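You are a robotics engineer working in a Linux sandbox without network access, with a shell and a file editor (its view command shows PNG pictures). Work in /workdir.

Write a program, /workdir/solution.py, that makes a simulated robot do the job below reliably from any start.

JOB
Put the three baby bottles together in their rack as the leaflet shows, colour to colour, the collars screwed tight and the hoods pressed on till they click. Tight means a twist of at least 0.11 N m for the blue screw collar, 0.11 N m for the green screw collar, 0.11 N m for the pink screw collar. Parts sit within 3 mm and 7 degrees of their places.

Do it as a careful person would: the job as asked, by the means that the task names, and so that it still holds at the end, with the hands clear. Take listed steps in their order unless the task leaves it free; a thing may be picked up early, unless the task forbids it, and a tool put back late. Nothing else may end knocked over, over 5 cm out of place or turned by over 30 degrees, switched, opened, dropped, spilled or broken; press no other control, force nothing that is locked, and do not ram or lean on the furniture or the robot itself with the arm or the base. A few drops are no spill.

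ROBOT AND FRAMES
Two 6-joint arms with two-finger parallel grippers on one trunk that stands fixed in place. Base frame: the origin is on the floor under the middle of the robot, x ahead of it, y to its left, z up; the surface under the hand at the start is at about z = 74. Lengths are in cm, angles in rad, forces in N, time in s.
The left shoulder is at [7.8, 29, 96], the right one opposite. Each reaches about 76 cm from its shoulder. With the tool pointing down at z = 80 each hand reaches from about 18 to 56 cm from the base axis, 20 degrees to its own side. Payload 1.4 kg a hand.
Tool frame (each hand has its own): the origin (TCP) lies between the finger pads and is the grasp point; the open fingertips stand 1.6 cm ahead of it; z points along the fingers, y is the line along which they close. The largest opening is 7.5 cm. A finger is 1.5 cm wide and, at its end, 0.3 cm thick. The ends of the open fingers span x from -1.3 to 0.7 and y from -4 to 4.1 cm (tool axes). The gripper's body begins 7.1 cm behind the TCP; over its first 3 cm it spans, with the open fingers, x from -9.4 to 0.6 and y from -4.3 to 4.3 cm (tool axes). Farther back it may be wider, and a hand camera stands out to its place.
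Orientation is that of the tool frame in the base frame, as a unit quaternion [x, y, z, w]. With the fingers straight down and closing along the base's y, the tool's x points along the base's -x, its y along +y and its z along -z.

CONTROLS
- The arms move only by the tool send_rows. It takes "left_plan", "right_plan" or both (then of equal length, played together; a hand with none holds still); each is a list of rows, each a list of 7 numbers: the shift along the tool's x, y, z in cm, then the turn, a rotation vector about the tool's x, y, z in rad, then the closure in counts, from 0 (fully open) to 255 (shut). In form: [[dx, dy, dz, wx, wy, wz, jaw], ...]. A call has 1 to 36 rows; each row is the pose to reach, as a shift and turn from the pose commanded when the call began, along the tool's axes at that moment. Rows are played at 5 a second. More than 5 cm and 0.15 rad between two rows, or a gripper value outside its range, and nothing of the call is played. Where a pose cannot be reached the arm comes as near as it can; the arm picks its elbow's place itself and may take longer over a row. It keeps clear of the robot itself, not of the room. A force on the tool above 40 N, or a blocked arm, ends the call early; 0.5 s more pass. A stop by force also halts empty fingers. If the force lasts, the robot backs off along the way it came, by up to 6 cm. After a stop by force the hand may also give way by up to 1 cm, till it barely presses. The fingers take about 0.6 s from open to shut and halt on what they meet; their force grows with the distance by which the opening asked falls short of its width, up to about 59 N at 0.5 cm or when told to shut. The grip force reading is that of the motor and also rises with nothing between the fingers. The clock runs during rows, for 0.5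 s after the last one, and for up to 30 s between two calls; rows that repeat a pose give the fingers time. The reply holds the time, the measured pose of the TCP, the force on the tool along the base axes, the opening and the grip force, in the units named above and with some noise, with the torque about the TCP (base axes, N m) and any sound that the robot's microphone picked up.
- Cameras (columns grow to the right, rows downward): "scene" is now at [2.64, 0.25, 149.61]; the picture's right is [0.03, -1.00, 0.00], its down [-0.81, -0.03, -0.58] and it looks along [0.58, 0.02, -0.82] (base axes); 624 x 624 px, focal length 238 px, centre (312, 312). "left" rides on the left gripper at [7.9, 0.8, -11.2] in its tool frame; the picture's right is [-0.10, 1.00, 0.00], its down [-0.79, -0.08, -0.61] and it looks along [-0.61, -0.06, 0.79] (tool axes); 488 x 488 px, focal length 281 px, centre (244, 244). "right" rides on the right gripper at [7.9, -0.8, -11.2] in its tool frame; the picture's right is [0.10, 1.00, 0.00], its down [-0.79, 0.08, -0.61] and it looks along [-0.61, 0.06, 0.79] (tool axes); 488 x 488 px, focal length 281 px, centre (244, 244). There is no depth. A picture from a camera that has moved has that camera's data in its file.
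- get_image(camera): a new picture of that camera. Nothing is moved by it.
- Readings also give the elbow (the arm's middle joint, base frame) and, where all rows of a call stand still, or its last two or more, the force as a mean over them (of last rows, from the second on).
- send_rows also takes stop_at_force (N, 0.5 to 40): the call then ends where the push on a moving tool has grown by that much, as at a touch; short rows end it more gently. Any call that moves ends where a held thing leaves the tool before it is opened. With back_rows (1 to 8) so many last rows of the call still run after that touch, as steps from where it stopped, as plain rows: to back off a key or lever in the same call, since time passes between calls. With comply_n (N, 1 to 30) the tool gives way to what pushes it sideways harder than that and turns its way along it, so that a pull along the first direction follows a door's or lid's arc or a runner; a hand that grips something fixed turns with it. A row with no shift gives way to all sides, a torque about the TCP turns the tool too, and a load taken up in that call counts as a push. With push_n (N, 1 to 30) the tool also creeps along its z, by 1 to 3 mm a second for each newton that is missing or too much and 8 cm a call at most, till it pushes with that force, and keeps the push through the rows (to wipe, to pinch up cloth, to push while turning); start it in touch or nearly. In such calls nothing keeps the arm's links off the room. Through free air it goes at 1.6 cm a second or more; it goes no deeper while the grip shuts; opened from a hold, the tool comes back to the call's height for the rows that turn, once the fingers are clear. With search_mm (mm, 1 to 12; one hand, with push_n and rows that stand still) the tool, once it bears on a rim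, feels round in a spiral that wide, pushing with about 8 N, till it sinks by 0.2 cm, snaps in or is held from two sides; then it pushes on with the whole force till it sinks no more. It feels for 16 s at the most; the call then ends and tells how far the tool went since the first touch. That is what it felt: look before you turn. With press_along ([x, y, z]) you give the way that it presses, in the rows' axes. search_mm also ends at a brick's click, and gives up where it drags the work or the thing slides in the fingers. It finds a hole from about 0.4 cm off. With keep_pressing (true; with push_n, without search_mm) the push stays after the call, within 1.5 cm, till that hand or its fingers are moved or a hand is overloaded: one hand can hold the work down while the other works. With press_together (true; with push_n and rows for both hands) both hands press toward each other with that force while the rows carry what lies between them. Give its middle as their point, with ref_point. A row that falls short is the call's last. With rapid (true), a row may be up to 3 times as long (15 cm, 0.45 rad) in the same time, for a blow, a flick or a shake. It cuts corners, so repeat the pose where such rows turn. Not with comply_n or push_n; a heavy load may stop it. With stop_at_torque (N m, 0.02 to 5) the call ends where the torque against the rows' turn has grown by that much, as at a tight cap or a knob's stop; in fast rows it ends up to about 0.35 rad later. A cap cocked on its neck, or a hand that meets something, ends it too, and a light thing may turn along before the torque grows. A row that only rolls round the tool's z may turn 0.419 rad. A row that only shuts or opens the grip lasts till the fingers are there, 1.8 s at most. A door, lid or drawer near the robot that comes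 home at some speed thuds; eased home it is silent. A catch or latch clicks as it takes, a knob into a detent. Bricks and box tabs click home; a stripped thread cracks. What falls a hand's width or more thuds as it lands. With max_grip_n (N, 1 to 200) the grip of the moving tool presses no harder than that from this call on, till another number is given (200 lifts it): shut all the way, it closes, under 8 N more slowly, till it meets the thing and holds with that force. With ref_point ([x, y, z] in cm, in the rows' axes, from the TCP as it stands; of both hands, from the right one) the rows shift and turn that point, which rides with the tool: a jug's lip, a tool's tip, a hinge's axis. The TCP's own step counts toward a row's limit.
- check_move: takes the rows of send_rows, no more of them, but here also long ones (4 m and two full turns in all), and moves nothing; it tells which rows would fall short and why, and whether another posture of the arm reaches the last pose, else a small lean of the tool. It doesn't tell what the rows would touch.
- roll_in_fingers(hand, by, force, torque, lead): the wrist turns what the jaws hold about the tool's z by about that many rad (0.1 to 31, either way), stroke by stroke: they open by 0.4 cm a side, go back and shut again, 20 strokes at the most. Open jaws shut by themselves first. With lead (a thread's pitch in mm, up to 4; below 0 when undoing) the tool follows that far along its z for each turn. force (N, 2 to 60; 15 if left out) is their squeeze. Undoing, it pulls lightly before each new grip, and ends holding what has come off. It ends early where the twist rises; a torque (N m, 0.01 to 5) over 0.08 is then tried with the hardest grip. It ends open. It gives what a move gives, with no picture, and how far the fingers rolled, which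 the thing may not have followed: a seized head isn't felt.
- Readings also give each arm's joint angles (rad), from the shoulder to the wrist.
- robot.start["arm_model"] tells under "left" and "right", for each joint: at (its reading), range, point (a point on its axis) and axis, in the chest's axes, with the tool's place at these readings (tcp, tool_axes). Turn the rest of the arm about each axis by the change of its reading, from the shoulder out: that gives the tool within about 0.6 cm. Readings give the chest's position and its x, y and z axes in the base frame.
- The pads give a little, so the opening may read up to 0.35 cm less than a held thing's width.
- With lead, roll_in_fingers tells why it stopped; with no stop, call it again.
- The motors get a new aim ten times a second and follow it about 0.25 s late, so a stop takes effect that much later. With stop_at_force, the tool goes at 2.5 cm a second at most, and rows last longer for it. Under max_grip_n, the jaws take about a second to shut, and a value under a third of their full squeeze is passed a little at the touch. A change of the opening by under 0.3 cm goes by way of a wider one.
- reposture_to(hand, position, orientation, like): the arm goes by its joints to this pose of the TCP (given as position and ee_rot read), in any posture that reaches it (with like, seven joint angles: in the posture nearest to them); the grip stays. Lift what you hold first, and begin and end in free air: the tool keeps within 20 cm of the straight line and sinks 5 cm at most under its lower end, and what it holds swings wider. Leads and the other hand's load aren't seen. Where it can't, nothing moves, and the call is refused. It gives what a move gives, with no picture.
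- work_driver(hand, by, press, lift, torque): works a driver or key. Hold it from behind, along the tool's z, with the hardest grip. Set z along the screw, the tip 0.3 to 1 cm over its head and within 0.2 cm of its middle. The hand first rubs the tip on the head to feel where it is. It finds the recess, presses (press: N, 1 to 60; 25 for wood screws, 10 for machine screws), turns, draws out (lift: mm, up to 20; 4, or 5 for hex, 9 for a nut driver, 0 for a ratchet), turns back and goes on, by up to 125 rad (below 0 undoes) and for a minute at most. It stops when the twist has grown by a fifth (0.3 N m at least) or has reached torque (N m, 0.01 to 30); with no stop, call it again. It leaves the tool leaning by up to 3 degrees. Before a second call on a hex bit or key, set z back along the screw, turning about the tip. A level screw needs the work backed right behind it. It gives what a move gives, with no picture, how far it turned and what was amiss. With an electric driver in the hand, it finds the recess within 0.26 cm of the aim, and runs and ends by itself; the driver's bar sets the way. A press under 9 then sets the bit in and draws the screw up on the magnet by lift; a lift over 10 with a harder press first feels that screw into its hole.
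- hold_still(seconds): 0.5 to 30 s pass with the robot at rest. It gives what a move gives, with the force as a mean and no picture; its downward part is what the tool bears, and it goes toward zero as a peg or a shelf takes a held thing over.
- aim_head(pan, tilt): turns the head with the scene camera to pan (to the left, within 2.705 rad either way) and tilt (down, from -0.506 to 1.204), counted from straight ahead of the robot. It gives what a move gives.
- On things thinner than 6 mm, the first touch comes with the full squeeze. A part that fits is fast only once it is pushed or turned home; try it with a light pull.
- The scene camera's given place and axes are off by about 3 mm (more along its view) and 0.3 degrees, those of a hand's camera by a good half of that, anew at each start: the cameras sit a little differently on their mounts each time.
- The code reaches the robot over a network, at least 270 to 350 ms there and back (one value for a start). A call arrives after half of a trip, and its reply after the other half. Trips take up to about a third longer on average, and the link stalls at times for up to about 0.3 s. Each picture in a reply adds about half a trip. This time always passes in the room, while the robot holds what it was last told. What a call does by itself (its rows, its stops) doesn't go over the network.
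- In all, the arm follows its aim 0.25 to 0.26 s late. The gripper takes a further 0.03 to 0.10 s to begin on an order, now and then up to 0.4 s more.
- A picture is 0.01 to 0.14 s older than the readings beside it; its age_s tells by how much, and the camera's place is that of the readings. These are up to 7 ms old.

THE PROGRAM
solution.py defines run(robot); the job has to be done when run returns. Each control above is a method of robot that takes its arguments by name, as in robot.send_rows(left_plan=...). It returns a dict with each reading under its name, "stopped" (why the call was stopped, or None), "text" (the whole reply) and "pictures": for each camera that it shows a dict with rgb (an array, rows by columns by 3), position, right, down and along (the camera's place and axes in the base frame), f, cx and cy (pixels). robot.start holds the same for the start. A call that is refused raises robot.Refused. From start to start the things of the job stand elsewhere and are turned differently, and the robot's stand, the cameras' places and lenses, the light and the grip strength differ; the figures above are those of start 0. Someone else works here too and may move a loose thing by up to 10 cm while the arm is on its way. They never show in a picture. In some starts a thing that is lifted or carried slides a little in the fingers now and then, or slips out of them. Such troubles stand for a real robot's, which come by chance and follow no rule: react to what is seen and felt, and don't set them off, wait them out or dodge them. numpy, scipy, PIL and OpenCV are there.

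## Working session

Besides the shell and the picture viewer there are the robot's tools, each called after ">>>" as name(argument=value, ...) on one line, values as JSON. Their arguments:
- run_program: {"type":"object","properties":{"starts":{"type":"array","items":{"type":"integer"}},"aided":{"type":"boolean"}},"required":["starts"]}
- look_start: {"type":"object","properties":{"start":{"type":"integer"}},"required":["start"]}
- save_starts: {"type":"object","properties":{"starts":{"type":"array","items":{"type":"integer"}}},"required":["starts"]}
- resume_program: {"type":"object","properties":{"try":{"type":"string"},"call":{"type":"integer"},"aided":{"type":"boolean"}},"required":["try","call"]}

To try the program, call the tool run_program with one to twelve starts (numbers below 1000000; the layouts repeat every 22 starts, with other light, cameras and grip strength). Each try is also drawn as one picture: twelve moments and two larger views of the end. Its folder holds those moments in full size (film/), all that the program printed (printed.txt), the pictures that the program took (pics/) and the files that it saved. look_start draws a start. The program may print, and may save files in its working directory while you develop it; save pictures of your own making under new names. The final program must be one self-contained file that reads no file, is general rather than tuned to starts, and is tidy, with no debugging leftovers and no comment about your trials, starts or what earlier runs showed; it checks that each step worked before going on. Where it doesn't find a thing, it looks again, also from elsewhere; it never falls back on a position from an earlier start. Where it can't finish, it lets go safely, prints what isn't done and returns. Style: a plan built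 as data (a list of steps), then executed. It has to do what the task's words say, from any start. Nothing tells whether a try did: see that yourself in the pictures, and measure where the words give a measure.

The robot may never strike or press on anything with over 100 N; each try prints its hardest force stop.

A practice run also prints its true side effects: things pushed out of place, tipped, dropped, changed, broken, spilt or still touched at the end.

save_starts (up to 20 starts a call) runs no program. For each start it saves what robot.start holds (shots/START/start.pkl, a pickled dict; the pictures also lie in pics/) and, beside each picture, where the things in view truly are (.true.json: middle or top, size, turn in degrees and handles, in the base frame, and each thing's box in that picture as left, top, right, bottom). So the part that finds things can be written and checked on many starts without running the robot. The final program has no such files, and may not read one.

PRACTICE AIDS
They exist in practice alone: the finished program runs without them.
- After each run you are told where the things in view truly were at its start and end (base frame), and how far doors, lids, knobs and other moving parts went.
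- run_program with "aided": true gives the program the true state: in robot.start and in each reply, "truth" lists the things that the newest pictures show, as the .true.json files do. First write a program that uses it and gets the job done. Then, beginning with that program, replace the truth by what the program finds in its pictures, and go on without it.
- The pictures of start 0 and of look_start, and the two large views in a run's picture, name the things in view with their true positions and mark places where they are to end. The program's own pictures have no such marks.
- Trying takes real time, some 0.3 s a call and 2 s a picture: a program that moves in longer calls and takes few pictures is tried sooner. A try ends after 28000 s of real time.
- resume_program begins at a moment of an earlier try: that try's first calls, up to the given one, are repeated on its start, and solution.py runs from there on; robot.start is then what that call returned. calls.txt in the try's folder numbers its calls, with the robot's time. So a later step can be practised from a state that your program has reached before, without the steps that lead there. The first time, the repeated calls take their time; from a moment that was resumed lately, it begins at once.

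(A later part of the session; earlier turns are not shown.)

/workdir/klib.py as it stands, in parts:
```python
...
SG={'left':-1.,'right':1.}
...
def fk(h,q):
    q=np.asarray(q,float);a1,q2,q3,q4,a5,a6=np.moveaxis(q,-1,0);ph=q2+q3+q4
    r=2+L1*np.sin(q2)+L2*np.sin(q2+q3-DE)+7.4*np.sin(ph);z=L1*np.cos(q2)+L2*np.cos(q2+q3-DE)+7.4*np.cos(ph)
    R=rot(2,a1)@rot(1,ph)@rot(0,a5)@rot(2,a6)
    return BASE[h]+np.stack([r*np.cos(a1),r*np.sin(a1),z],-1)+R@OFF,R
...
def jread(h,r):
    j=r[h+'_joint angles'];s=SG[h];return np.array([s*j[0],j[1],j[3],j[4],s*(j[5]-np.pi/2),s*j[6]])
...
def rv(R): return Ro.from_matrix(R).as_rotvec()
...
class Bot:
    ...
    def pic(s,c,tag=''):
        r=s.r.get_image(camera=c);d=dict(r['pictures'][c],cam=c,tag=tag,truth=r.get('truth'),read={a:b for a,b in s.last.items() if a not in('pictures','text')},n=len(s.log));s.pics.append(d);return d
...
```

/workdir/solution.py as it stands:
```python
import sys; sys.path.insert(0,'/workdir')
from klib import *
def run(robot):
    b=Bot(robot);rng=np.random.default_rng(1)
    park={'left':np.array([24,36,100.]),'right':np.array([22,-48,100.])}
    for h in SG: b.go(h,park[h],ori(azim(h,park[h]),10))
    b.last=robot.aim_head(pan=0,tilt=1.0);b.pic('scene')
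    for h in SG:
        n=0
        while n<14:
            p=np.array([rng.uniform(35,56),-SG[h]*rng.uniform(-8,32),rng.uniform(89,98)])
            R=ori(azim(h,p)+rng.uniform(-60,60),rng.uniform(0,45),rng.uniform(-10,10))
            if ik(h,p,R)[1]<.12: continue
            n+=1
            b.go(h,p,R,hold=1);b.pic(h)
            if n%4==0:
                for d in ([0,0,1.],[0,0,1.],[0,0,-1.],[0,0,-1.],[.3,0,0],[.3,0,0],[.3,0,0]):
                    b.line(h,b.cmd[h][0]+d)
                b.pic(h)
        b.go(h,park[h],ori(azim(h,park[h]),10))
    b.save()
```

>>> run_program(starts=[0,2,4,10], aided=true)

```text
start 0: the program ran to its end; ended at 152 s after 110 calls; force stops 0; side effects: none; picture: runs/005_start0/film.png
truly, at the start (base frame, cm): blue baby bottle middle [49.1, 46.9, 78.9], turned -101.0 degrees; vent tube middle [47.9, 34.0, 76.1], turned 148.0 degrees; vent insert middle [42.9, 20.4, 75.7], turned 146.0 degrees; bottle teat middle [45.8, -20.5, 77.1], turned -33.0 degrees; green baby bottle middle [76.5, 29.6, 78.9], turned -33.0 degrees; vent tube middle [36.0, 36.6, 76.0], turned 159.0 degrees; vent insert middle [35.5, 19.9, 75.7], turned 39.0 degrees; bottle teat middle [36.2, -40.1, 77.1], turned 78.0 degrees; pink baby bottle middle [37.7, -3.5, 78.9], turned -147.0 degrees; vent tube middle [33.4, 42.5, 75.3], turned 111.0 degrees; vent insert middle [53.8, 26.1, 75.7], turned 56.0 degrees; bottle teat middle [62.0, -7.3, 76.3], turned 125.0 degrees; blue screw collar middle [45.6, -51.4, 75.3], turned 6.0 degrees; blue teat hood middle [45.3, -41.1, 77.2], turned -123.0 degrees; green screw collar middle [46.6, -31.8, 76.1], turned 138.0 degrees; green teat hood middle [62.2, -35.2, 77.2], turned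 -79.0 degrees
truly, at the end (base frame, cm): blue baby bottle middle [49.1, 46.9, 78.9], turned -101.0 degrees; vent tube middle [47.9, 34.0, 76.1], turned 148.0 degrees; vent insert middle [42.9, 20.4, 75.7], turned 146.0 degrees; bottle teat middle [45.8, -20.5, 77.1], turned -33.0 degrees; green baby bottle middle [76.5, 29.6, 78.9], turned -33.0 degrees; vent tube middle [36.0, 36.6, 76.0], turned 159.0 degrees; vent insert middle [35.5, 19.9, 75.7], turned 39.0 degrees; bottle teat middle [36.2, -40.1, 77.1], turned 78.0 degrees; pink baby bottle middle [37.7, -3.5, 78.9], turned -147.0 degrees; vent tube middle [33.4, 42.5, 75.3], turned 111.0 degrees; vent insert middle [53.8, 26.1, 75.7], turned 56.0 degrees; bottle teat middle [62.0, -7.3, 76.3], turned 125.0 degrees; blue screw collar middle [45.6, -51.4, 75.3], turned 6.0 degrees; blue teat hood middle [45.3, -41.1, 77.2], turned -123.0 degrees; green screw collar middle [46.6, -31.8, 76.1], turned 138.0 degrees; green teat hood middle [62.2, -35.2, 77.2], turned -79.0 degrees
 [0.06, -0.07, 0.06] w 7.51 0.0 
[114.7] right cmd [38.94 -7.7  92.09] at [38.82, -7.9, 92.04] F [-5.3, -3.6, -2.9] T [0.11, -0.08, 0.11] w 7.51 0.1 
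[115.7] right cmd [38.94 -7.7  93.09] at [38.98, -7.77, 93.05] F [-5.3, -3.7, -2.8] T [0.08, -0.06, 0.09] w 7.51 0.1 
[116.8] right cmd [38.94 -7.7  92.09] at [38.84, -7.85, 93.03] F [-0.7, -0.6, 2.4] T [0.0, 0.07, 0.08] w 7.51 0.0 
[117.8] right cmd [38.94 -7.7  91.09] at [38.86, -7.82, 92.22] F [0.6, -0.3, 3.6] T [-0.02, 0.1, 0.09] w 7.51 0.1 
[118.9] right cmd [39.24 -7.7  91.09] at [39.0, -7.76, 91.94] F [-2.3, -1.6, 2.0] T [-0.01, 0.06, 0.1] w 7.51 0.0 
[119.9] right cmd [39.54 -7.7  91.09] at [39.03, -7.89, 91.48] F [-6.6, -3.3, -1.1] T [0.0, 0.06, 0.04] w 7.51 0.1 
[121.0] right cmd [39.84 -7.7  91.09] at [39.19, -7.79, 91.43] F [-6.7, -3.8, -2.1] T [0.03, 0.01, 0.04] w 7.51 0.0 
[124.9] right cmd [ 48.13 -19.74  93.69] at [48.06, -19.46, 94.15] F [-7.3, -0.8, -2.4] T [0.04, -0.06, 0.11] w 7.51 0.1 
[127.3] right cmd [ 39.23 -31.53  95.82] at [39.22, -31.1, 95.66] F [3.8, 1.0, 2.3] T [0.08, 0.06, -0.02] w 7.51 0.1 
[130.3] right cmd [ 43.01 -12.15  89.15] at [43.25, -12.37, 90.25] F [-0.5, 0.0, 3.8] T [0.02, 0.1, -0.1] w 7.51 0.1 
[133.2] right cmd [55.98 -2.49 96.64] at [56.36, -3.05, 97.57] F [-13.0, -6.5, -4.6] T [0.04, -0.09, -0.12] w 7.51 0.1 
[135.0] right cmd [55.98 -2.49 97.64] at [56.34, -3.07, 98.73] F [-13.1, -7.6, -5.0] T [0.07, -0.08, -0.13] w 7.51 0.0 
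[136.0] right cmd [55.98 -2.49 98.64] at [56.81, -2.79, 100.14] F [-9.2, -4.6, -2.8] T [-0.01, -0.12, -0.1] w 7.51 0.1 
[137.0] right cmd [55.98 -2.49 97.64] at [55.72, -3.31, 97.6] F [1.6, -0.2, 1.7] T [-0.08, 0.12, -0.12] w 7.51 0.0 
[138.1] right cmd [55.98 -2.49 96.64] at [55.95, -3.19, 96.46] F [6.0, 2.4, 2.2] T [-0.05, 0.11, -0.11] w 7.51 0.1 
[139.1] right cmd [56.28 -2.49 96.64] at [56.19, -3.05, 96.58] F [-6.7, -4.3, -3.7] T [-0.07, 0.03, -0.09] w 7.51 0.1 
[140.2] right cmd [56.58 -2.49 96.64] at [56.6, -2.82, 97.5] F [-12.7, -5.4, -3.4] T [0.0, -0.06, -0.11] w 7.51 0.1 
[141.2] right cmd [56.88 -2.49 96.64] at [57.02, -2.66, 97.71] F [-14.0, -6.6, -4.8] T [0.0, -0.1, -0.11] w 7.51 0.0 
[144.4] right cmd [ 42.62 -22.43  89.24] at [42.21, -22.34, 88.4] F [7.4, 3.1, -0.5] T [0.02, 0.11, 0.12] w 7.51 0.1 
[147.4] right cmd [37.68 -0.9  94.06] at [36.94, -1.12, 92.98] F [3.4, 1.7, -0.8] T [-0.07, 0.13, 0.13] w 7.51 0.1 
[152.3] right cmd [ 22. -48. 100.] at [22.54, -48.54, 99.81] F [3.5, -3.2, 1.7] T [-0.07, -0.04, -0.09] w 7.51 0.0

start 2: the program ran to its end; ended at 153 s after 110 calls; force stops 0; side effects: none; picture: runs/005_start2/film.png
truly, at the start (base frame, cm): blue baby bottle middle [33.5, 28.1, 79.7], turned -83.0 degrees; vent tube middle [40.3, 9.0, 75.3], turned -8.0 degrees; vent insert middle [38.2, -8.8, 74.9], turned 93.0 degrees; bottle teat middle [32.9, -1.2, 76.3], turned -36.0 degrees; green baby bottle middle [44.1, 22.9, 79.7], turned 26.0 degrees; vent tube middle [35.6, 37.3, 75.9], turned -81.0 degrees; vent insert middle [59.7, 48.9, 74.9], turned 147.0 degrees; bottle teat middle [36.8, -15.4, 76.3], turned 115.0 degrees; pink baby bottle middle [55.3, 36.5, 79.7], turned -159.0 degrees; vent tube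 middle [60.2, 27.5, 76.1], turned 23.0 degrees; vent insert middle [50.6, 20.3, 75.7], turned -75.0 degrees; bottle teat middle [74.4, -44.9, 76.3], turned -144.0 degrees; blue screw collar middle [49.5, -31.6, 76.1], turned 52.0 degrees; blue teat hood middle [47.7, -22.7, 77.2], turned -73.0 degrees; green screw collar middle [42.1, -30.2, 76.1], turned 2.0 degrees; green teat hood middle [79.0, -35.0, 76.4], turned 105.0 degrees
truly, at the end (base frame, cm): blue baby bottle middle [33.5, 28.1, 79.7], turned -83.0 degrees; vent tube middle [40.3, 9.0, 75.3], turned -8.0 degrees; vent insert middle [38.2, -8.8, 74.9], turned 93.0 degrees; bottle teat middle [32.9, -1.2, 76.3], turned -36.0 degrees; green baby bottle middle [44.1, 22.9, 79.7], turned 26.0 degrees; vent tube middle [35.6, 37.3, 75.9], turned -81.0 degrees; vent insert middle [59.7, 48.9, 74.9], turned 147.0 degrees; bottle teat middle [36.8, -15.4, 76.3], turned 115.0 degrees; pink baby bottle middle [55.3, 36.5, 79.7], turned -159.0 degrees; vent tube middle [60.2, 27.5, 76.1], turned 23.0 degrees; vent insert middle [50.6, 20.3, 75.7], turned -75.0 degrees; bottle teat middle [74.4, -44.9, 76.3], turned -144.0 degrees; blue screw collar middle [49.5, -31.6, 76.1], turned 52.0 degrees; blue teat hood middle [47.7, -22.7, 77.2], turned -73.0 degrees; green screw collar middle [42.1, -30.2, 76.1], turned 2.0 degrees; green teat hood middle [79.0, -35.0, 76.4], turned 105.0 degrees
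9] T [0.05, -0.09, 0.08] w 7.51 0.1 
[114.9] right cmd [38.94 -7.7  92.09] at [38.7, -7.74, 92.15] F [-7.1, -3.4, -4.4] T [0.12, -0.04, 0.1] w 7.51 0.1 
[115.9] right cmd [38.94 -7.7  93.09] at [38.81, -7.6, 93.15] F [-6.2, -3.9, -3.4] T [0.08, -0.08, 0.08] w 7.51 0.1 
[117.0] right cmd [38.94 -7.7  92.09] at [38.82, -7.68, 93.12] F [-0.7, -0.8, 2.1] T [0.02, 0.05, 0.07] w 7.51 0.0 
[118.0] right cmd [38.94 -7.7  91.09] at [38.78, -7.65, 92.34] F [0.1, 0.0, 2.9] T [0.02, 0.04, 0.09] w 7.51 0.2 
[119.1] right cmd [39.24 -7.7  91.09] at [38.91, -7.6, 91.82] F [-3.4, -1.7, 0.1] T [0.0, 0.07, 0.05] w 7.51 0.0 
[120.1] right cmd [39.54 -7.7  91.09] at [38.9, -7.64, 91.48] F [-7.1, -2.9, -0.7] T [0.03, 0.05, 0.05] w 7.51 0.1 
[121.1] right cmd [39.84 -7.7  91.09] at [39.16, -7.52, 91.44] F [-8.8, -3.6, -1.5] T [0.06, 0.0, 0.03] w 7.51 0.0 
[124.9] right cmd [ 48.13 -19.74  93.69] at [47.79, -19.54, 94.1] F [-9.3, -1.8, -3.7] T [0.03, -0.04, 0.07] w 7.51 0.1 
[127.2] right cmd [ 39.23 -31.53  95.82] at [39.39, -31.35, 95.73] F [6.8, 1.7, 2.1] T [0.09, 0.09, -0.04] w 7.51 0.1 
[130.2] right cmd [ 43.01 -12.15  89.15] at [43.35, -12.42, 90.31] F [0.7, 0.5, 3.3] T [-0.02, 0.13, -0.11] w 7.51 0.1 
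[133.4] right cmd [55.98 -2.49 96.64] at [56.32, -2.67, 97.4] F [-13.5, -7.3, -6.1] T [0.01, -0.07, -0.11] w 7.51 0.0 
[135.0] right cmd [55.98 -2.49 97.64] at [56.42, -2.65, 98.88] F [-9.5, -5.1, -3.0] T [0.05, -0.1, -0.12] w 7.51 0.0 
[136.1] right cmd [55.98 -2.49 98.64] at [56.41, -2.63, 99.77] F [-11.7, -6.2, -3.9] T [0.07, -0.03, -0.12] w 7.51 0.1 
[137.1] right cmd [55.98 -2.49 97.64] at [55.84, -2.9, 97.49] F [4.9, 1.3, 2.5] T [-0.02, 0.11, -0.08] w 7.51 0.1 
[138.2] right cmd [55.98 -2.49 96.64] at [55.83, -2.9, 95.47] F [10.2, 3.9, 3.1] T [-0.04, 0.09, -0.09] w 7.51 0.1 
[139.2] right cmd [56.28 -2.49 96.64] at [56.13, -2.78, 95.55] F [-5.7, -2.1, -4.4] T [-0.01, -0.04, -0.1] w 7.51 0.2 
[140.3] right cmd [56.58 -2.49 96.64] at [56.77, -2.52, 96.99] F [-10.9, -5.6, -4.9] T [0.02, -0.11, -0.08] w 7.51 0.1 
[141.4] right cmd [56.88 -2.49 96.64] at [57.16, -2.45, 97.63] F [-13.6, -6.7, -4.0] T [-0.02, -0.07, -0.15] w 7.51 0.1 
[144.5] right cmd [ 42.62 -22.43  89.24] at [42.49, -22.16, 88.64] F [8.2, 2.2, 0.5] T [0.07, 0.08, 0.13] w 7.51 0.1 
[147.5] right cmd [37.68 -0.9  94.06] at [37.39, -0.83, 93.11] F [5.3, 5.8, 1.6] T [-0.06, 0.1, 0.1] w 7.51 0.0 
[152.4] right cmd [ 22. -48. 100.] at [22.43, -48.37, 99.97] F [4.7, -3.7, 2.5] T [-0.1, -0.03, -0.11] w 7.51 0.0

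start 4: the program ran to its end; ended at 150 s after 110 calls; force stops 0; side effects: none; picture: runs/005_start4/film.png
truly, at the start (base frame, cm): blue baby bottle middle [37.3, 41.9, 79.7], turned 110.0 degrees; vent tube middle [34.4, 18.0, 75.7], turned -152.0 degrees; vent insert middle [50.2, 54.9, 74.9], turned 37.0 degrees; bottle teat middle [29.3, -11.3, 76.7], turned 102.0 degrees; green baby bottle middle [29.1, 40.4, 79.7], turned -159.0 degrees; vent tube middle [30.1, 25.6, 75.7], turned -100.0 degrees; vent insert middle [38.0, 50.3, 74.9], turned -17.0 degrees; bottle teat middle [54.1, -15.8, 77.1], turned 160.0 degrees; pink baby bottle middle [66.2, 42.9, 78.9], turned -110.0 degrees; vent tube middle [43.4, 28.6, 76.1], turned -46.0 degrees; vent insert middle [28.7, 8.4, 74.9], turned 113.0 degrees; bottle teat middle [56.3, 5.2, 76.3], turned -23.0 degrees; blue screw collar middle [61.9, -47.4, 75.3], turned -83.0 degrees; blue teat hood middle [52.5, -24.4, 77.2], turned -3.0 degrees; green screw collar middle [35.8, -26.3, 76.1], turned 94.0 degrees; green teat hood middle [39.9, -33.6, 77.2], turned 105.0 degrees
truly, at the end (base frame, cm): blue baby bottle middle [37.3, 41.9, 79.7], turned 110.0 degrees; vent tube middle [34.4, 18.0, 75.7], turned -152.0 degrees; bottle teat middle [29.3, -11.3, 76.7], turned 102.0 degrees; green baby bottle middle [29.1, 40.4, 79.7], turned -159.0 degrees; vent tube middle [30.1, 25.6, 75.7], turned -100.0 degrees; bottle teat middle [54.1, -15.8, 77.1], turned 160.0 degrees; pink baby bottle middle [66.2, 42.9, 78.9], turned -110.0 degrees; vent tube middle [43.4, 28.6, 76.1], turned -46.0 degrees; vent insert middle [28.7, 8.4, 74.9], turned 113.0 degrees; bottle teat middle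 [56.3, 5.2, 76.3], turned -23.0 degrees; blue screw collar middle [61.9, -47.4, 75.3], turned -83.0 degrees; blue teat hood middle [52.5, -24.4, 77.2], turned -3.0 degrees; green screw collar middle [35.8, -26.3, 76.1], turned 94.0 degrees; green teat hood middle [39.9, -33.6, 77.2], turned 105.0 degrees; pink screw collar middle [33.4, -3.4, 75.3], turned -178.0 degrees; pink teat hood middle [47.6, -31.6, 77.2], turned 104.0 degrees
] T [0.1, -0.08, 0.08] w 7.51 0.1 
[112.4] right cmd [38.94 -7.7  92.09] at [38.95, -7.6, 92.19] F [-6.6, -4.0, -2.4] T [0.08, -0.05, 0.07] w 7.51 0.0 
[113.4] right cmd [38.94 -7.7  93.09] at [38.98, -7.64, 93.06] F [-4.4, -3.3, -2.9] T [0.11, -0.07, 0.09] w 7.51 0.0 
[114.4] right cmd [38.94 -7.7  92.09] at [38.84, -7.73, 93.02] F [-0.8, 1.1, 2.8] T [0.0, 0.1, 0.1] w 7.51 0.1 
[115.5] right cmd [38.94 -7.7  91.09] at [38.89, -7.66, 92.36] F [-0.4, -0.2, 2.6] T [-0.03, 0.08, 0.09] w 7.51 0.1 
[116.5] right cmd [39.24 -7.7  91.09] at [39.0, -7.69, 91.99] F [-2.6, -1.0, 1.9] T [-0.02, 0.09, 0.06] w 7.51 0.0 
[117.6] right cmd [39.54 -7.7  91.09] at [39.01, -7.73, 91.63] F [-5.7, -2.5, 0.0] T [-0.01, 0.09, 0.03] w 7.51 0.0 
[118.6] right cmd [39.84 -7.7  91.09] at [39.09, -7.7, 91.31] F [-7.7, -4.1, -2.1] T [0.01, 0.07, 0.05] w 7.51 0.2 
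[122.3] right cmd [ 48.13 -19.74  93.69] at [48.01, -19.51, 94.22] F [-9.4, -1.0, -3.6] T [0.08, -0.06, 0.09] w 7.51 0.1 
[124.6] right cmd [ 39.23 -31.53  95.82] at [39.05, -31.13, 95.74] F [6.0, 1.0, 2.1] T [0.08, 0.09, -0.04] w 7.51 0.0 
[127.5] right cmd [ 43.01 -12.15  89.15] at [43.28, -12.5, 89.98] F [0.4, -1.2, 2.8] T [-0.06, 0.12, -0.07] w 7.51 0.1 
[130.6] right cmd [55.98 -2.49 96.64] at [56.64, -2.85, 97.73] F [-12.6, -6.5, -5.6] T [0.06, -0.09, -0.11] w 7.51 0.0 
[132.2] right cmd [55.98 -2.49 97.64] at [56.46, -2.9, 98.64] F [-13.7, -7.3, -5.4] T [0.05, -0.1, -0.11] w 7.51 0.0 
[133.2] right cmd [55.98 -2.49 98.64] at [56.61, -2.78, 99.91] F [-11.1, -5.6, -4.0] T [0.01, -0.14, -0.13] w 7.51 0.0 
[134.2] right cmd [55.98 -2.49 97.64] at [55.83, -3.13, 97.45] F [4.4, 2.6, 3.1] T [-0.1, 0.08, -0.11] w 7.51 0.1 
[135.3] right cmd [55.98 -2.49 96.64] at [55.75, -3.15, 94.76] F [11.7, 5.9, 3.0] T [-0.05, 0.1, -0.09] w 7.51 0.0 
[136.3] right cmd [56.28 -2.49 96.64] at [56.01, -3.04, 94.9] F [-2.9, -1.6, -3.5] T [-0.03, 0.04, -0.1] w 7.51 0.0 
[137.4] right cmd [56.58 -2.49 96.64] at [56.77, -2.68, 96.59] F [-7.2, -2.9, -4.0] T [0.01, -0.07, -0.11] w 7.51 0.1 
[138.4] right cmd [56.88 -2.49 96.64] at [57.15, -2.56, 98.03] F [-12.5, -6.2, -3.3] T [0.03, -0.11, -0.11] w 7.51 0.0 
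[141.5] right cmd [ 42.62 -22.43  89.24] at [42.2, -22.06, 88.77] F [7.9, 1.5, 0.9] T [0.03, 0.11, 0.13] w 7.51 0.0 
[144.5] right cmd [37.68 -0.9  94.06] at [37.45, -0.99, 93.67] F [4.6, 4.8, 1.4] T [-0.09, 0.09, 0.1] w 7.51 0.1 
[149.6] right cmd [ 22. -48. 100.] at [22.49, -48.48, 99.95] F [3.9, -3.2, 2.1] T [-0.15, -0.03, -0.1] w 7.51 0.2

start 10: the program ran to its end; ended at 147 s after 110 calls; force stops 0; side effects: none; picture: runs/005_start10/film.png
truly, at the start (base frame, cm): blue baby bottle middle [56.3, 46.7, 78.9], turned -44.0 degrees; vent insert middle [43.1, 23.4, 75.7], turned 99.0 degrees; bottle teat middle [25.4, -12.9, 76.3], turned 53.0 degrees; green baby bottle middle [49.8, 19.9, 79.7], turned 12.0 degrees; vent tube middle [26.2, 21.3, 76.0], turned -65.0 degrees; vent insert middle [62.9, 30.7, 74.9], turned -14.0 degrees; bottle teat middle [28.0, -33.0, 77.1], turned -121.0 degrees; pink baby bottle middle [28.6, 31.5, 79.7], turned -105.0 degrees; vent tube middle [28.0, 10.4, 75.3], turned 171.0 degrees; vent insert middle [29.3, 3.2, 74.9], turned 11.0 degrees; bottle teat middle [60.8, -31.7, 76.3], turned -71.0 degrees; blue screw collar middle [55.6, -50.2, 75.3], turned -72.0 degrees; blue teat hood middle [49.0, -34.4, 77.2], turned -3.0 degrees; green screw collar middle [30.7, -5.0, 75.3], turned 155.0 degrees; green teat hood middle [48.0, -25.1, 77.2], turned -7.0 degrees; pink screw collar middle [42.7, -48.8, 75.3], turned -86.0 degrees
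truly, at the end (base frame, cm): blue baby bottle middle [56.3, 46.7, 78.9], turned -44.0 degrees; vent tube middle [55.5, 28.5, 75.7], turned -68.0 degrees; vent insert middle [43.1, 23.4, 75.7], turned 99.0 degrees; bottle teat middle [25.4, -12.9, 76.3], turned 53.0 degrees; green baby bottle middle [49.8, 19.9, 79.7], turned 12.0 degrees; vent tube middle [26.2, 21.3, 76.0], turned -65.0 degrees; vent insert middle [62.9, 30.7, 74.9], turned -14.0 degrees; bottle teat middle [28.0, -33.0, 77.1], turned -121.0 degrees; pink baby bottle middle [28.6, 31.5, 79.7], turned -105.0 degrees; vent tube middle [28.0, 10.4, 75.3], turned 171.0 degrees; vent insert middle [29.3, 3.2, 74.9], turned 11.0 degrees; bottle teat middle [60.8, -31.7, 76.3], turned -71.0 degrees; blue screw collar middle [55.6, -50.2, 75.3], turned -72.0 degrees; blue teat hood middle [49.0, -34.4, 77.2], turned -3.0 degrees; green screw collar middle [30.7, -5.0, 75.3], turned 155.0 degrees; green teat hood middle [48.0, -25.1, 77.2], turned -7.0 degrees
, -2.3] T [0.07, -0.09, 0.05] w 7.54 0.1 
[110.7] right cmd [38.94 -7.7  92.09] at [38.96, -7.68, 91.89] F [-7.7, -3.6, -2.9] T [0.11, -0.11, 0.07] w 7.54 0.1 
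[111.7] right cmd [38.94 -7.7  93.09] at [38.99, -7.7, 92.76] F [-6.8, -2.3, -3.4] T [0.05, -0.09, 0.03] w 7.54 0.0 
[112.7] right cmd [38.94 -7.7  92.09] at [38.88, -7.77, 92.72] F [-1.0, 0.3, 2.8] T [-0.03, 0.06, 0.02] w 7.54 0.1 
[113.7] right cmd [38.94 -7.7  91.09] at [38.89, -7.7, 92.13] F [1.0, 1.0, 3.4] T [-0.05, 0.08, 0.08] w 7.54 0.1 
[114.7] right cmd [39.24 -7.7  91.09] at [39.05, -7.69, 91.8] F [-2.9, -1.2, 2.2] T [0.0, 0.02, 0.04] w 7.54 0.1 
[115.7] right cmd [39.54 -7.7  91.09] at [39.02, -7.74, 91.42] F [-5.5, -2.7, -1.5] T [0.0, 0.05, 0.06] w 7.54 0.0 
[116.7] right cmd [39.84 -7.7  91.09] at [39.04, -7.8, 91.25] F [-8.4, -4.0, -2.1] T [0.02, -0.01, 0.01] w 7.54 0.0 
[120.3] right cmd [ 48.13 -19.74  93.69] at [47.87, -19.39, 94.02] F [-7.2, -0.9, -2.2] T [0.07, -0.04, 0.06] w 7.54 0.1 
[122.8] right cmd [ 39.23 -31.53  95.82] at [39.36, -31.34, 95.8] F [6.1, 0.8, 3.5] T [0.12, 0.11, -0.03] w 7.54 0.0 
[125.7] right cmd [ 43.01 -12.15  89.15] at [43.1, -12.29, 90.06] F [0.9, 1.0, 3.1] T [-0.07, 0.1, -0.07] w 7.54 0.1 
[128.6] right cmd [55.98 -2.49 96.64] at [56.32, -3.07, 97.44] F [-14.0, -7.8, -5.1] T [0.02, -0.08, -0.13] w 7.54 0.1 
[130.0] right cmd [55.98 -2.49 97.64] at [56.46, -2.95, 98.64] F [-12.7, -6.6, -5.5] T [0.01, -0.1, -0.1] w 7.54 0.2 
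[131.0] right cmd [55.98 -2.49 98.64] at [56.56, -2.78, 99.8] F [-11.4, -6.1, -4.6] T [0.02, -0.1, -0.05] w 7.54 0.1 
[132.0] right cmd [55.98 -2.49 97.64] at [55.64, -3.2, 96.68] F [6.7, 2.1, 3.1] T [-0.07, 0.12, -0.11] w 7.54 0.1 
[133.2] right cmd [55.98 -2.49 96.64] at [55.97, -2.99, 94.89] F [12.7, 6.4, 3.9] T [-0.08, 0.09, -0.1] w 7.54 0.1 
[134.2] right cmd [56.28 -2.49 96.64] at [56.04, -2.95, 94.87] F [-5.2, -2.8, -4.8] T [-0.02, 0.04, -0.05] w 7.54 0.1 
[135.2] right cmd [56.58 -2.49 96.64] at [56.7, -2.65, 96.4] F [-8.9, -4.1, -4.7] T [-0.04, -0.07, -0.14] w 7.54 0.0 
[136.2] right cmd [56.88 -2.49 96.64] at [57.03, -2.59, 97.84] F [-13.8, -6.7, -4.3] T [0.02, -0.09, -0.09] w 7.54 0.1 
[139.3] right cmd [ 42.62 -22.43  89.24] at [42.2, -22.22, 88.48] F [8.3, 2.8, 0.4] T [0.03, 0.14, 0.07] w 7.54 0.0 
[142.2] right cmd [37.68 -0.9  94.06] at [37.45, -0.76, 93.28] F [5.0, 4.9, 1.3] T [-0.03, 0.14, 0.1] w 7.54 0.0 
[147.0] right cmd [ 22. -48. 100.] at [22.6, -49.0, 99.99] F [2.9, -3.5, 2.8] T [-0.12, -0.09, -0.1] w 7.54 0.0
```

```bash
cd /workdir; ls -la --time-style=full-iso runs/*/ | grep -E "runs|data.pkl|solution.py|film.png"
```

```text
runs/002_start1/:
runs/004_start1/:
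-rw-r--r-- 1 agent agent 895513 1970-01-01 00:00:00.000000000 +0000 film.png
-rw-r--r-- 1 agent agent   1696 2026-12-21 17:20:26.144588201 +0000 solution.py
runs/005_start0/:
-rw-r--r-- 1 agent agent 28505428 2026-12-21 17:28:10.966250301 +0000 data.pkl
-rw-r--r-- 1 agent agent   998659 1970-01-01 00:00:00.000000000 +0000 film.png
-rw-r--r-- 1 agent agent      881 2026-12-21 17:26:29.779591524 +0000 solution.py
runs/005_start10/:
-rw-r--r-- 1 agent agent 28505690 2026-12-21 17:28:05.078250565 +0000 data.pkl
-rw-r--r-- 1 agent agent   996025 1970-01-01 00:00:00.000000000 +0000 film.png
-rw-r--r-- 1 agent agent      881 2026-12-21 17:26:27.324541206 +0000 solution.py
runs/005_start2/:
-rw-r--r-- 1 agent agent 28505226 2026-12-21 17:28:11.234250289 +0000 data.pkl
-rw-r--r-- 1 agent agent  1042353 1970-01-01 00:00:00.000000000 +0000 film.png
-rw-r--r-- 1 agent agent      881 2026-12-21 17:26:29.063284627 +0000 solution.py
runs/005_start4/:
-rw-r--r-- 1 agent agent 28505633 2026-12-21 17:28:04.490250592 +0000 data.pkl
-rw-r--r-- 1 agent agent  1044255 1970-01-01 00:00:00.000000000 +0000 film.png
-rw-r--r-- 1 agent agent      881 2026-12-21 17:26:26.578334020 +0000 solution.py
```

```bash
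cd /workdir; cat > tmp/a1.py <<'E'
import sys; sys.path.insert(0,'/workdir')
from klib import *
np.set_printoptions(precision=0,suppress=True,linewidth=220,formatter={'float':lambda x:'%5.0f'%x})
d=pickle.load(open('runs/005_start2/data.pkl','rb'))
prev={}
for e in d['log'][2:50]:
    h=e['h'];qm=jread(h,e['r']);qc=e['q'][-1]
    p,R=fk(h,qm)
    if h in prev: print(h[0],'dcmd',(qc-prev[h][0])*1e3,'err',(qm-qc)*1e3,'dmeas',(qm-prev[h][1])*1e3,'q2,q3 %.2f %.2f'%(qc[1],qc[2]),'fk %.2f'%np.linalg.norm(p-e['r'][h+'_position']))
    prev[h]=qc,qm
E
python3 tmp/a1.py
```

```text
l dcmd [ -346   335  -640   150   712  1964] err [    5   -31    29   -20   -23   -21] dmeas [ -352   317  -633   120   670  1920] q2,q3 0.80 0.89 fk 0.06
l dcmd [  159  -357   622   -66  -506  -959] err [   -4    35   -16    11    15    20] dmeas [  150  -291   576   -35  -469  -918] q2,q3 0.45 1.51 fk 0.06
l dcmd [ -503    -9  -134   -96   158   545] err [    3    19    18    16   -10   -13] dmeas [ -496   -25  -100   -91   134   513] q2,q3 0.44 1.38 fk 0.02
l dcmd [    0     1   -41    40     0     0] err [    3    18    16   -20   -10    -7] dmeas [    0     0   -42     4     0     6] q2,q3 0.44 1.34 fk 0.05
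l dcmd [    0     2   -43    41     0     0] err [    5    16    19   -22   -10    -6] dmeas [    2     0   -40    38     0     1] q2,q3 0.44 1.29 fk 0.02
l dcmd [    0    -2    43   -41     0     0] err [    5    17    -6    16   -10    -6] dmeas [    0    -1    18    -2     0     0] q2,q3 0.44 1.34 fk 0.02
l dcmd [    0    -1    41   -40     0     0] err [    3    18   -13    23   -10    -6] dmeas [   -2     0    33   -33     0     0] q2,q3 0.44 1.38 fk 0.03
l dcmd [    5    10   -15     5     2     4] err [   -0     9     3     8   -11   -10] dmeas [    2     1     2   -10     0     0] q2,q3 0.45 1.36 fk 0.02
l dcmd [    5    10   -15     5     2     4] err [   -3    -1    18     3   -13   -11] dmeas [    2     0     0     0     0     4] q2,q3 0.46 1.35 fk 0.03
l dcmd [    5    10   -15     6     2     4] err [   -5   -11    17    -3   -12    -8] dmeas [    2     0   -16     0     2     7] q2,q3 0.47 1.33 fk 0.05
l dcmd [  -81   360  -524   107  -450 -1050] err [    6   -27    26   -21    17    19] dmeas [  -70   344  -515    89  -421 -1023] q2,q3 0.83 0.81 fk 0.05
l dcmd [  332  -726  1112  -272   699  1505] err [   -7    24   -14    17   -22   -20] dmeas [  319  -675  1072  -234   660  1466] q2,q3 0.10 1.92 fk 0.04
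l dcmd [ -178   632 -1037   288  -433 -1013] err [    4    -5     0   -16    16    22] dmeas [ -167   604 -1023   255  -395  -970] q2,q3 0.73 0.88 fk 0.04
l dcmd [  455  -496   769     2   -71  -533] err [  -12    35   -29     6     9    12] dmeas [  439  -456   740    24   -78  -543] q2,q3 0.24 1.65 fk 0.03
l dcmd [    0    -2   -37    39     0     0] err [  -10    26     7   -17     9     7] dmeas [    2   -12     0    16     0    -5] q2,q3 0.24 1.62 fk 0.05
l dcmd [    0    -1   -39    39     0     0] err [   -8    23    21   -19     9     8] dmeas [    2    -4   -25    37     0     1] q2,q3 0.24 1.58 fk 0.04
l dcmd [    0     1    39   -39     0     0] err [   -6    21   -19    21     9     8] dmeas [    2    -1    -1     1     0     0] q2,q3 0.24 1.62 fk 0.04
l dcmd [    0     2    37   -39     0     0] err [   -6    18   -19    25     9     7] dmeas [    0     0    36   -35     0    -1] q2,q3 0.24 1.65 fk 0.05
l dcmd [    1    11   -14     3     0     1] err [   -7     7    -5    14     9     6] dmeas [    0     0     0    -8     0     0] q2,q3 0.25 1.64 fk 0.06
l dcmd [    1    11   -14     3     0     1] err [   -8    -3     9    12     9     6] dmeas [    0     1     0     0     0     1] q2,q3 0.26 1.63 fk 0.04
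l dcmd [    1    11   -15     3     0     1] err [   -5   -15    23     9     9     5] dmeas [    5     0    -1     0     0     0] q2,q3 0.27 1.61 fk 0.03
l dcmd [ -787   211  -264  -308  -425  -284] err [   -7   -23    34    10    20     7] dmeas [ -789   203  -253  -306  -414  -282] q2,q3 0.48 1.35 fk 0.06
l dcmd [   40    73   -30  -145   200   250] err [   -9   -16    18    18   -15   -15] dmeas [   38    80   -46  -138   164   228] q2,q3 0.56 1.32 fk 0.05
l dcmd [  584  -194   131   580   214  -418] err [    1    24    -6   -22   -12    19] dmeas [  594  -154   107   540   217  -384] q2,q3 0.36 1.45 fk 0.03
l dcmd [  -43   538  -763    22   552  2070] err [    4   -15    -4    -2   -21   -17] dmeas [  -40   500  -761    42   543  2034] q2,q3 0.90 0.69 fk 0.02
l dcmd [    0    24   -86    62     0     0] err [    4   -18    -6   -14   -21   -14] dmeas [    0    21   -88    50     0     3] q2,q3 0.93 0.60 fk 0.02
l dcmd [    0    41  -120    79     0     0] err [    4   -11   -10   -18   -21   -14] dmeas [    0    48  -124    75     0     0] q2,q3 0.97 0.48 fk 0.05
l dcmd [    0   -41   120   -79     0     0] err [    4    50   -30    30   -20   -14] dmeas [    0    20   100   -31     1     0] q2,q3 0.93 0.60 fk 0.04
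l dcmd [    0   -24    86   -62     0     0] err [    4    49   -41    41   -20   -14] dmeas [    0   -25    75   -51     0     0] q2,q3 0.90 0.69 fk 0.06
l dcmd [    2    26   -48    23     1     2] err [    2    21     5     3   -21   -16] dmeas [    0    -2    -2   -15     0     0] q2,q3 0.93 0.64 fk 0.08
l dcmd [    2    29   -55    27     1     2] err [   -0   -13    10   -18   -21   -16] dmeas [    0    -5   -50     6     0     2] q2,q3 0.96 0.58 fk 0.07
l dcmd [    2    35   -66    32     1     2] err [   -2   -13    -9    -7   -22   -16] dmeas [    0    35   -86    44     0     2] q2,q3 0.99 0.52 fk 0.02
l dcmd [  362  -561   961  -642  -127  -732] err [   -4    28   -17    24     9    18] dmeas [  361  -520   953  -611   -96  -698] q2,q3 0.43 1.48 fk 0.03
l dcmd [ -473  -420   591  -110  -586  -925] err [   13     8    -7    19    26    27] dmeas [ -457  -440   602  -115  -569  -915] q2,q3 0.01 2.07 fk 0.06
l dcmd [  770  -314   -82   673   253   500] err [  -15    10    14   -30   -22   -33] dmeas [  743  -312   -61   625   205   440] q2,q3 -0.30 1.99 fk 0.05
r dcmd [  368   154   -81  -186   -57   -83] err [   -0   -11    -6    32     8    17] dmeas [  373   150   -80  -182   -29   -49] q2,q3 0.83 0.92 fk 0.04
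r dcmd [ -539  -421   507    92    11    93] err [    9    35   -33    -5     3    -5] dmeas [ -530  -375   480    54     7    71] q2,q3 0.40 1.43 fk 0.05
r dcmd [  635   182  -126    53   -10   166] err [    1   -26    23   -11     5   -12] dmeas [  628   120   -70    48    -9   159] q2,q3 0.59 1.31 fk 0.05
r dcmd [    0    -3   -35    38     0     0] err [   -1   -24    25   -13     5   -10] dmeas [   -2     0   -33    36     0     2] q2,q3 0.58 1.27 fk 0.06
r dcmd [    0    -1   -38    39     0     0] err [    1   -23    23   -20     5   -10] dmeas [    2     0   -40    32     0     0] q2,q3 0.58 1.23 fk 0.04
r dcmd [    0     1    38   -39     0     0] err [   -1   -24   -13    17     5   -10] dmeas [   -2     0     2    -2     0     0] q2,q3 0.58 1.27 fk 0.07
r dcmd [    0     3    35   -38     0     0] err [   -1   -26   -13    22     5   -10] dmeas [    0     0    35   -33     0     0] q2,q3 0.59 1.31 fk 0.05
r dcmd [   -5     9   -15     5    -1    -5] err [    4   -25    -0    10     6    -6] dmeas [    0    11    -2    -7     0     0] q2,q3 0.60 1.29 fk 0.04
r dcmd [   -5     9   -15     5    -1    -5] err [    8   -29    15     5     7    -3] dmeas [   -1     5     0     0     0    -2] q2,q3 0.61 1.28 fk 0.07
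r dcmd [   -5    10   -15     5    -1    -5] err [    6   -25    25    -0     8     2] dmeas [   -6    14    -5     0     0     0] q2,q3 0.61 1.26 fk 0.08
r dcmd [ -654   105  -323    51  -344  -784] err [   -8   -31    23    -9    15    15] dmeas [ -668    99  -325    42  -337  -771] q2,q3 0.72 0.94 fk 0.02
```

```bash
cd /workdir; cat >> klib.py <<'E'
def jac(h,q):
    p,R=fk(h,q);J=np.zeros((6,6))
    for i in range(6):
        d=np.zeros(6);d[i]=1e-5;p1,R1=fk(h,q+d);J[:3,i]=(p1-p)/1e-5;J[3:,i]=rv(R1@R.T)/1e-5
    return J
E
cat > tmp/a2.py <<'E'
import sys; sys.path.insert(0,'/workdir')
from klib import *
np.set_printoptions(precision=2,suppress=True,linewidth=220)
for s in (0,2,4,10):
  d=pickle.load(open(f'runs/005_start{s}/data.pkl','rb'))
  for hh in SG:
    E=[];T=[];Q=[];D=[];prev=None
    for e in d['log']:
        h=e['h']
        if h!=hh: continue
        qm=jread(h,e['r']);qc=e['q'][-1];J=jac(h,qm)
        T.append(J.T@np.r_[np.array(e['r'][h+'_wrist_force'])/100,e['r'][h+'_wrist_torque']]);E.append(qm-qc);Q.append(qm)
    E,T=np.array(E),np.array(T)
    print(s,hh,'slope',np.array([np.polyfit(E[:,i],T[:,i],1)[0] for i in range(6)]),'corr',np.array([np.corrcoef(E[:,i],T[:,i])[0,1] for i in range(6)]),'|T|90%',np.percentile(abs(T),90,axis=0))
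    if s==2 and hh=='left':
        for k in range(1,26): print((E[k]*1e3).round(),T[k])
E
python3 tmp/a2.py
```

```text
0 left slope [ -9.   -41.72  76.78 -28.63  -0.28   8.09] corr [-0.09 -0.78  0.71 -0.44 -0.03  0.44] |T|90% [0.87 2.31 3.72 3.36 0.19 0.56]
0 right slope [ 25.6  -30.51  74.05 -38.04   4.13   5.69] corr [ 0.42 -0.46  0.67 -0.43  0.39  0.62] |T|90% [0.57 2.03 3.84 3.35 0.21 0.23]
2 left slope [ 21.01 -35.17  92.15 -60.35   3.4    7.29] corr [ 0.3  -0.66  0.73 -0.56  0.32  0.41] |T|90% [0.68 1.89 3.14 2.99 0.28 0.48]
[ 10. -13.  22.  10.  20.  23.] [ 0.55  0.71  1.94  1.46 -0.2   0.33]
[  5. -31.  29. -20. -23. -21.] [-0.54  1.57  3.08  2.66 -0.1  -0.42]
[ -4.  35. -16.  11.  15.  20.] [-0.29 -0.78 -2.79 -2.13  0.19  0.1 ]
[  3.  19.  18.  16. -10. -13.] [ 0.18  1.15  1.27  0.62 -0.13 -0.12]
[  3.  18.  16. -20. -10.  -7.] [-0.08  1.6   1.65  0.64  0.02 -0.13]
[  5.  16.  19. -22. -10.  -6.] [ 0.08  1.34  1.45  0.59 -0.05 -0.11]
[  5.  17.  -6.  16. -10.  -6.] [ 0.27 -0.78 -2.64 -2.14 -0.17  0.18]
[  3.  18. -13.  23. -10.  -6.] [ 0.38 -0.71 -2.35 -1.88 -0.17  0.15]
[ -0.   9.   3.   8. -11. -10.] [ 0.05 -0.18 -0.8  -0.64 -0.06 -0.01]
[ -3.  -1.  18.   3. -13. -11.] [-0.45  0.93  1.53  0.99  0.13 -0.18]
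[ -5. -11.  17.  -3. -12.  -8.] [-0.55  1.33  2.7   1.9   0.15 -0.29]
[  6. -27.  26. -21.  17.  19.] [ 0.74  2.12  3.67  3.18 -0.08  0.34]
[ -7.  24. -14.  17. -22. -20.] [ 0.11 -0.75 -2.27 -1.44 -0.    0.11]
[  4.  -5.   0. -16.  16.  22.] [0.16 2.64 4.25 3.45 0.02 0.04]
[-12.  35. -29.   6.   9.  12.] [-0.26 -0.5  -2.39 -1.89  0.18 -0.11]
[-10.  26.   7. -17.   9.   7.] [-0.27  0.67 -0.04 -0.63  0.15 -0.02]
[ -8.  23.  21. -19.   9.   8.] [-0.54  1.38  0.98 -0.23  0.29 -0.01]
[ -6.  21. -19.  21.   9.   8.] [-0.39 -0.88 -2.47 -1.61  0.27 -0.12]
[ -6.  18. -19.  25.   9.   7.] [-0.1  -0.6  -1.89 -1.25  0.14 -0.07]
[-7.  7. -5. 14.  9.  6.] [-0.27  0.1  -0.2  -0.23  0.14 -0.01]
[-8. -3.  9. 12.  9.  6.] [-0.64  0.38  1.26  0.98  0.33  0.05]
[ -5. -15.  23.   9.   9.   5.] [-0.26  1.18  2.58  1.62  0.12  0.11]
[ -7. -23.  34.  10.  20.   7.] [ 0.39  0.93  2.67  2.12 -0.05  0.37]
[ -9. -16.  18.  18. -15. -15.] [ 0.49  1.48  3.51  2.68 -0.2   0.25]
[  1.  24.  -6. -22. -12.  19.] [ 0.08 -0.31 -1.97 -1.76 -0.1  -0.17]
2 right slope [ 26.13 -28.18  96.15 -56.7    7.37   5.72] corr [ 0.36 -0.41  0.71 -0.49  0.56  0.54] |T|90% [0.64 2.3  3.5  3.17 0.27 0.24]
4 left slope [  5.29 -42.83 100.01 -54.5    3.32   7.72] corr [ 0.05 -0.77  0.87 -0.58  0.29  0.42] |T|90% [1.02 2.18 3.93 3.5  0.24 0.6 ]
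4 right slope [ 31.94 -33.18 114.51 -48.48   5.77   5.18] corr [ 0.5  -0.53  0.86 -0.6   0.48  0.54] |T|90% [0.56 2.   3.38 3.05 0.23 0.21]
10 left slope [ 28.99 -35.78 116.09 -64.04   3.18   6.36] corr [ 0.25 -0.77  0.92 -0.65  0.35  0.38] |T|90% [0.82 2.2  3.61 3.31 0.23 0.55]
10 right slope [ 32.72 -37.47 108.56 -54.49   7.25   4.81] corr [ 0.42 -0.58  0.93 -0.64  0.63  0.41] |T|90% [0.57 2.31 3.69 3.31 0.23 0.2 ]
```

```bash
cd /workdir; cat > vis.py <<'E'
import numpy as np, cv2
from klib import rot,rv,rm
class View:
    def __init__(s,pic):
        s.rgb=pic['rgb'];s.c=np.array(pic['position'],float);R=np.array([pic['right'],pic['down'],pic['along']]).T
        u,_,vt=np.linalg.svd(R);s.R=u@vt;s.f=pic['f'];s.o=np.array([pic['cx'],pic['cy']])-.5;s.c0,s.R0=s.c.copy(),s.R.copy()
        L=np.log(cv2.GaussianBlur(s.rgb.astype('f4'),(0,0),.6)+12)
        r,g,b=L[...,0],L[...,1],L[...,2]
        s.F=np.dstack([(r+g+b)/3,1.5*(r-g),1.2*((r+g)/2-b)]);s.n=len(s.rgb);s.free=np.ones(s.rgb.shape[:2],'u1')
    def proj(s,P,c=None,R=None):
        Q=(P-(s.c if c is None else c))@(s.R if R is None else R);return s.o+s.f*Q[...,:2]/np.maximum(Q[...,2:],.5)
    def at(s,A,uv,mode=cv2.INTER_LINEAR):
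        sh=uv.shape[:-1];m=uv.reshape(-1,sh[-1],2).astype('f4');return cv2.remap(A,m,None,mode,borderMode=cv2.BORDER_REPLICATE).reshape(sh+A.shape[2:])
    def seen(s,uv):
        ok=((uv>3)&(uv<s.n-4)).all(-1);i=np.clip(uv+.5,0,s.n-1).astype(int);return ok&(s.free[i[...,1],i[...,0]]>0)
    def ray(s,uv):
        d=np.concatenate([(np.asarray(uv,float)-s.o)/s.f,np.ones(np.shape(uv)[:-1]+(1,))],-1)@s.R.T;return d
    def onplane(s,uv,z):
        d=s.ray(uv);return s.c+d*((z-s.c[2])/d[...,2:])
    def normals(s,P,T):
        uv=s.proj(P);t=s.proj(P+.01*T)-uv;t/=np.linalg.norm(t,axis=-1,keepdims=True)+1e-12;return uv,np.stack([t[...,1],-t[...,0]],-1)
    def edges(s,uv,nr,reach,w=(1,1,1)):
        k=np.arange(-reach-1.5,reach+1.6,.5);t=np.stack([-nr[:,1],nr[:,0]],-1)
        base=uv[:,None]+nr[:,None]*k[None,:,None]
        pr=sum(s.at(s.F,base+o*t[:,None]) for o in(-1,0,1))/3*np.array(w,'f4')
        g=np.linalg.norm(pr[:,2:]-pr[:,:-2],axis=-1);k=k[1:-1]
        pk=(g[:,1:-1]>=g[:,:-2])&(g[:,1:-1]>g[:,2:]);sc=pk*np.sqrt(np.minimum(g[:,1:-1],.2))*np.exp(-.5*(k[1:-1]/(reach*.8))**2)
        i=sc.argmax(1)+1;j=np.arange(len(i));a,b,c=g[j,i-1],g[j,i],g[j,i+1]
        return k[i]+.25*np.clip((a-c)/(a-2*b+c-1e-9),-1,1),b*(sc.max(1)>0)
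def seg(a,b,step):
    a,b=np.array(a,float),np.array(b,float);n=max(1,int(np.linalg.norm(b-a)/step));t=(np.arange(n)+.5)/n
    return a+(b-a)*t[:,None],np.tile((b-a)/np.linalg.norm(b-a),(n,1))
def slab(size,cam,step=1.):
    a,b,h=size[0]/2,size[1]/2,size[2];C=np.array([[a,b],[-a,b],[-a,-b],[a,-b]]);out=[]
    for i in range(4):
        p,q=C[i],C[(i+1)%4];n=np.array([q[1]-p[1],p[0]-q[0]]);z=0 if n@(cam[:2]-p)>0 else h
        out.append(seg([*p,z],[*q,z],step))
    return np.vstack([o[0] for o in out]),np.vstack([o[1] for o in out])
def hits(prof,P,D):
    """nearest positive ray parameter at which P+tD meets the lathed profile"""
    r0,z0,r1,z1=prof[:-1,0],prof[:-1,1],prof[1:,0],prof[1:,1]+1e-4*(prof[1:,1]==prof[:-1,1]);k=(r1-r0)/(z1-z0)
    e=r0+k*(P[:,2:]-z0);f=k*D[:,2:]
    A=(D[:,:1]**2+D[:,1:2]**2)-f*f;B=(P[:,:1]*D[:,:1]+P[:,1:2]*D[:,1:2])-e*f;C=P[:,:1]**2+P[:,1:2]**2-e*e
    dis=B*B-A*C;sq=np.sqrt(np.maximum(dis,0));best=np.full(len(P),np.inf)
    for t in((-B-sq)/A,(-B+sq)/A):
        u=(P[:,2:]+t*D[:,2:]-z0)/(z1-z0);best=np.minimum(best,np.where((dis>0)&(u>=0)&(u<=1)&(t>.06),t,np.inf).min(1))
    return best
def lathe(prof,cam,step=.25,crease=50,clear=False):
    """edges of a lathed profile (from the bottom axis out, up and in) seen from cam: vertex index, fraction, angle, along-profile flag, kind"""
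    rho=np.hypot(*cam[:2])+1e-9;a0=np.arctan2(cam[1],cam[0]);d=np.diff(prof,axis=0);ln=np.linalg.norm(d,axis=1);n=np.stack([d[:,1],-d[:,0]],1)/ln[:,None];E=[]
    for i in range(len(d)):
        if abs(n[i,0])>1e-6:
            cs=(prof[i,0]-n[i,1]*(cam[2]-prof[i,1])/n[i,0])/rho
            if abs(cs)<1:
                m=max(1,int(ln[i]/step+.5));t=(np.arange(m)+.5)/m
                for sg in(1,-1):E.append(np.stack([t*0+i,t,t*0+a0+sg*np.arccos(cs),t*0+sg,t*0+1],1))
        if i>0 and prof[i,0]>0:
            m=max(6,int(6.283*prof[i,0]/step));a=(np.arange(m)+.5)*2*np.pi/m
            f=[n[j,0]*(rho*np.cos(a)-prof[i,0])+n[j,1]*(cam[2]-prof[i,1])>0 for j in(i-1,i)]
            con=f[0]!=f[1];keep=con|(f[0]&(n[i-1]@n[i]<np.cos(np.radians(crease))))
            E.append(np.stack([a*0+i,a*0,a+a0,a*0,con],1)[keep])
    E=np.vstack(E);P,T=lathe_pts(prof,E)
    if clear:return E
    D=cam-P;D/=np.linalg.norm(D,axis=1,keepdims=True)
    sh=prof.copy();sh[1:-1]-=.012*(n[1:]+n[:-1])
    return E[np.isinf(hits(sh,P,D))]
def lathe_pts(prof,E):
    i=E[:,0].astype(int);d=prof[i+1]-prof[i];rz=prof[i]+d*E[:,1:2];c,s=np.cos(E[:,2]),np.sin(E[:,2])
    P=np.stack([rz[:,0]*c,rz[:,0]*s,rz[:,1]],1)
    T=np.where(E[:,3:4]!=0,np.stack([d[:,0]*c,d[:,0]*s,d[:,1]],1)/np.linalg.norm(d,axis=1,keepdims=True),np.stack([-s,c,0*c],1))
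    return P,T
def draw(v,Ps,sc=2,box=None):
    x0,y0,x1,y1=box or (0,0,v.n,v.n)
    im=cv2.resize(np.ascontiguousarray(v.rgb[y0:y1,x0:x1,::-1]),None,fx=sc,fy=sc,interpolation=cv2.INTER_CUBIC)
    for P in Ps:
        uv=v.proj(P)
        for (a,b),ok in zip((uv+.5-[x0,y0])*sc,v.seen(uv)):
            if ok and 0<=a<im.shape[1]-1 and 0<=b<im.shape[0]-1: im[int(b):int(b)+2,int(a):int(a)+2]=(0,0,255)
    return im
E
cat > tmp/mask.py <<'E'
import sys; sys.path.insert(0,'/workdir')
import pickle,numpy as np,cv2
from vis import *
for h in('left','right'):
    A=[pickle.load(open(f'shots/{s}/start.pkl','rb'))['pictures'][h]['rgb'] for s in range(26)]
    m=np.mean([(a.max(2)<105)&(a.max(2).astype(int)-a.min(2)<25) for a in A],0)
    m=cv2.morphologyEx((m>.6).astype('u1'),cv2.MORPH_OPEN,np.ones((3,3)));m=cv2.morphologyEx(m,cv2.MORPH_CLOSE,np.ones((9,9)))
    cv2.imwrite(f'tmp/mask_{h}.png',m*255)
d=pickle.load(open('runs/005_start2/data.pkl','rb'))
ims=[draw(View(p),[],1) for p in d['pics'][1:13]]
cv2.imwrite('tmp/a.png',cv2.resize(np.vstack([np.hstack(ims[i:i+4]) for i in(0,4,8)]),None,fx=.75,fy=.75,interpolation=cv2.INTER_AREA))
E
python3 tmp/mask.py
```

```text
(no output)
```

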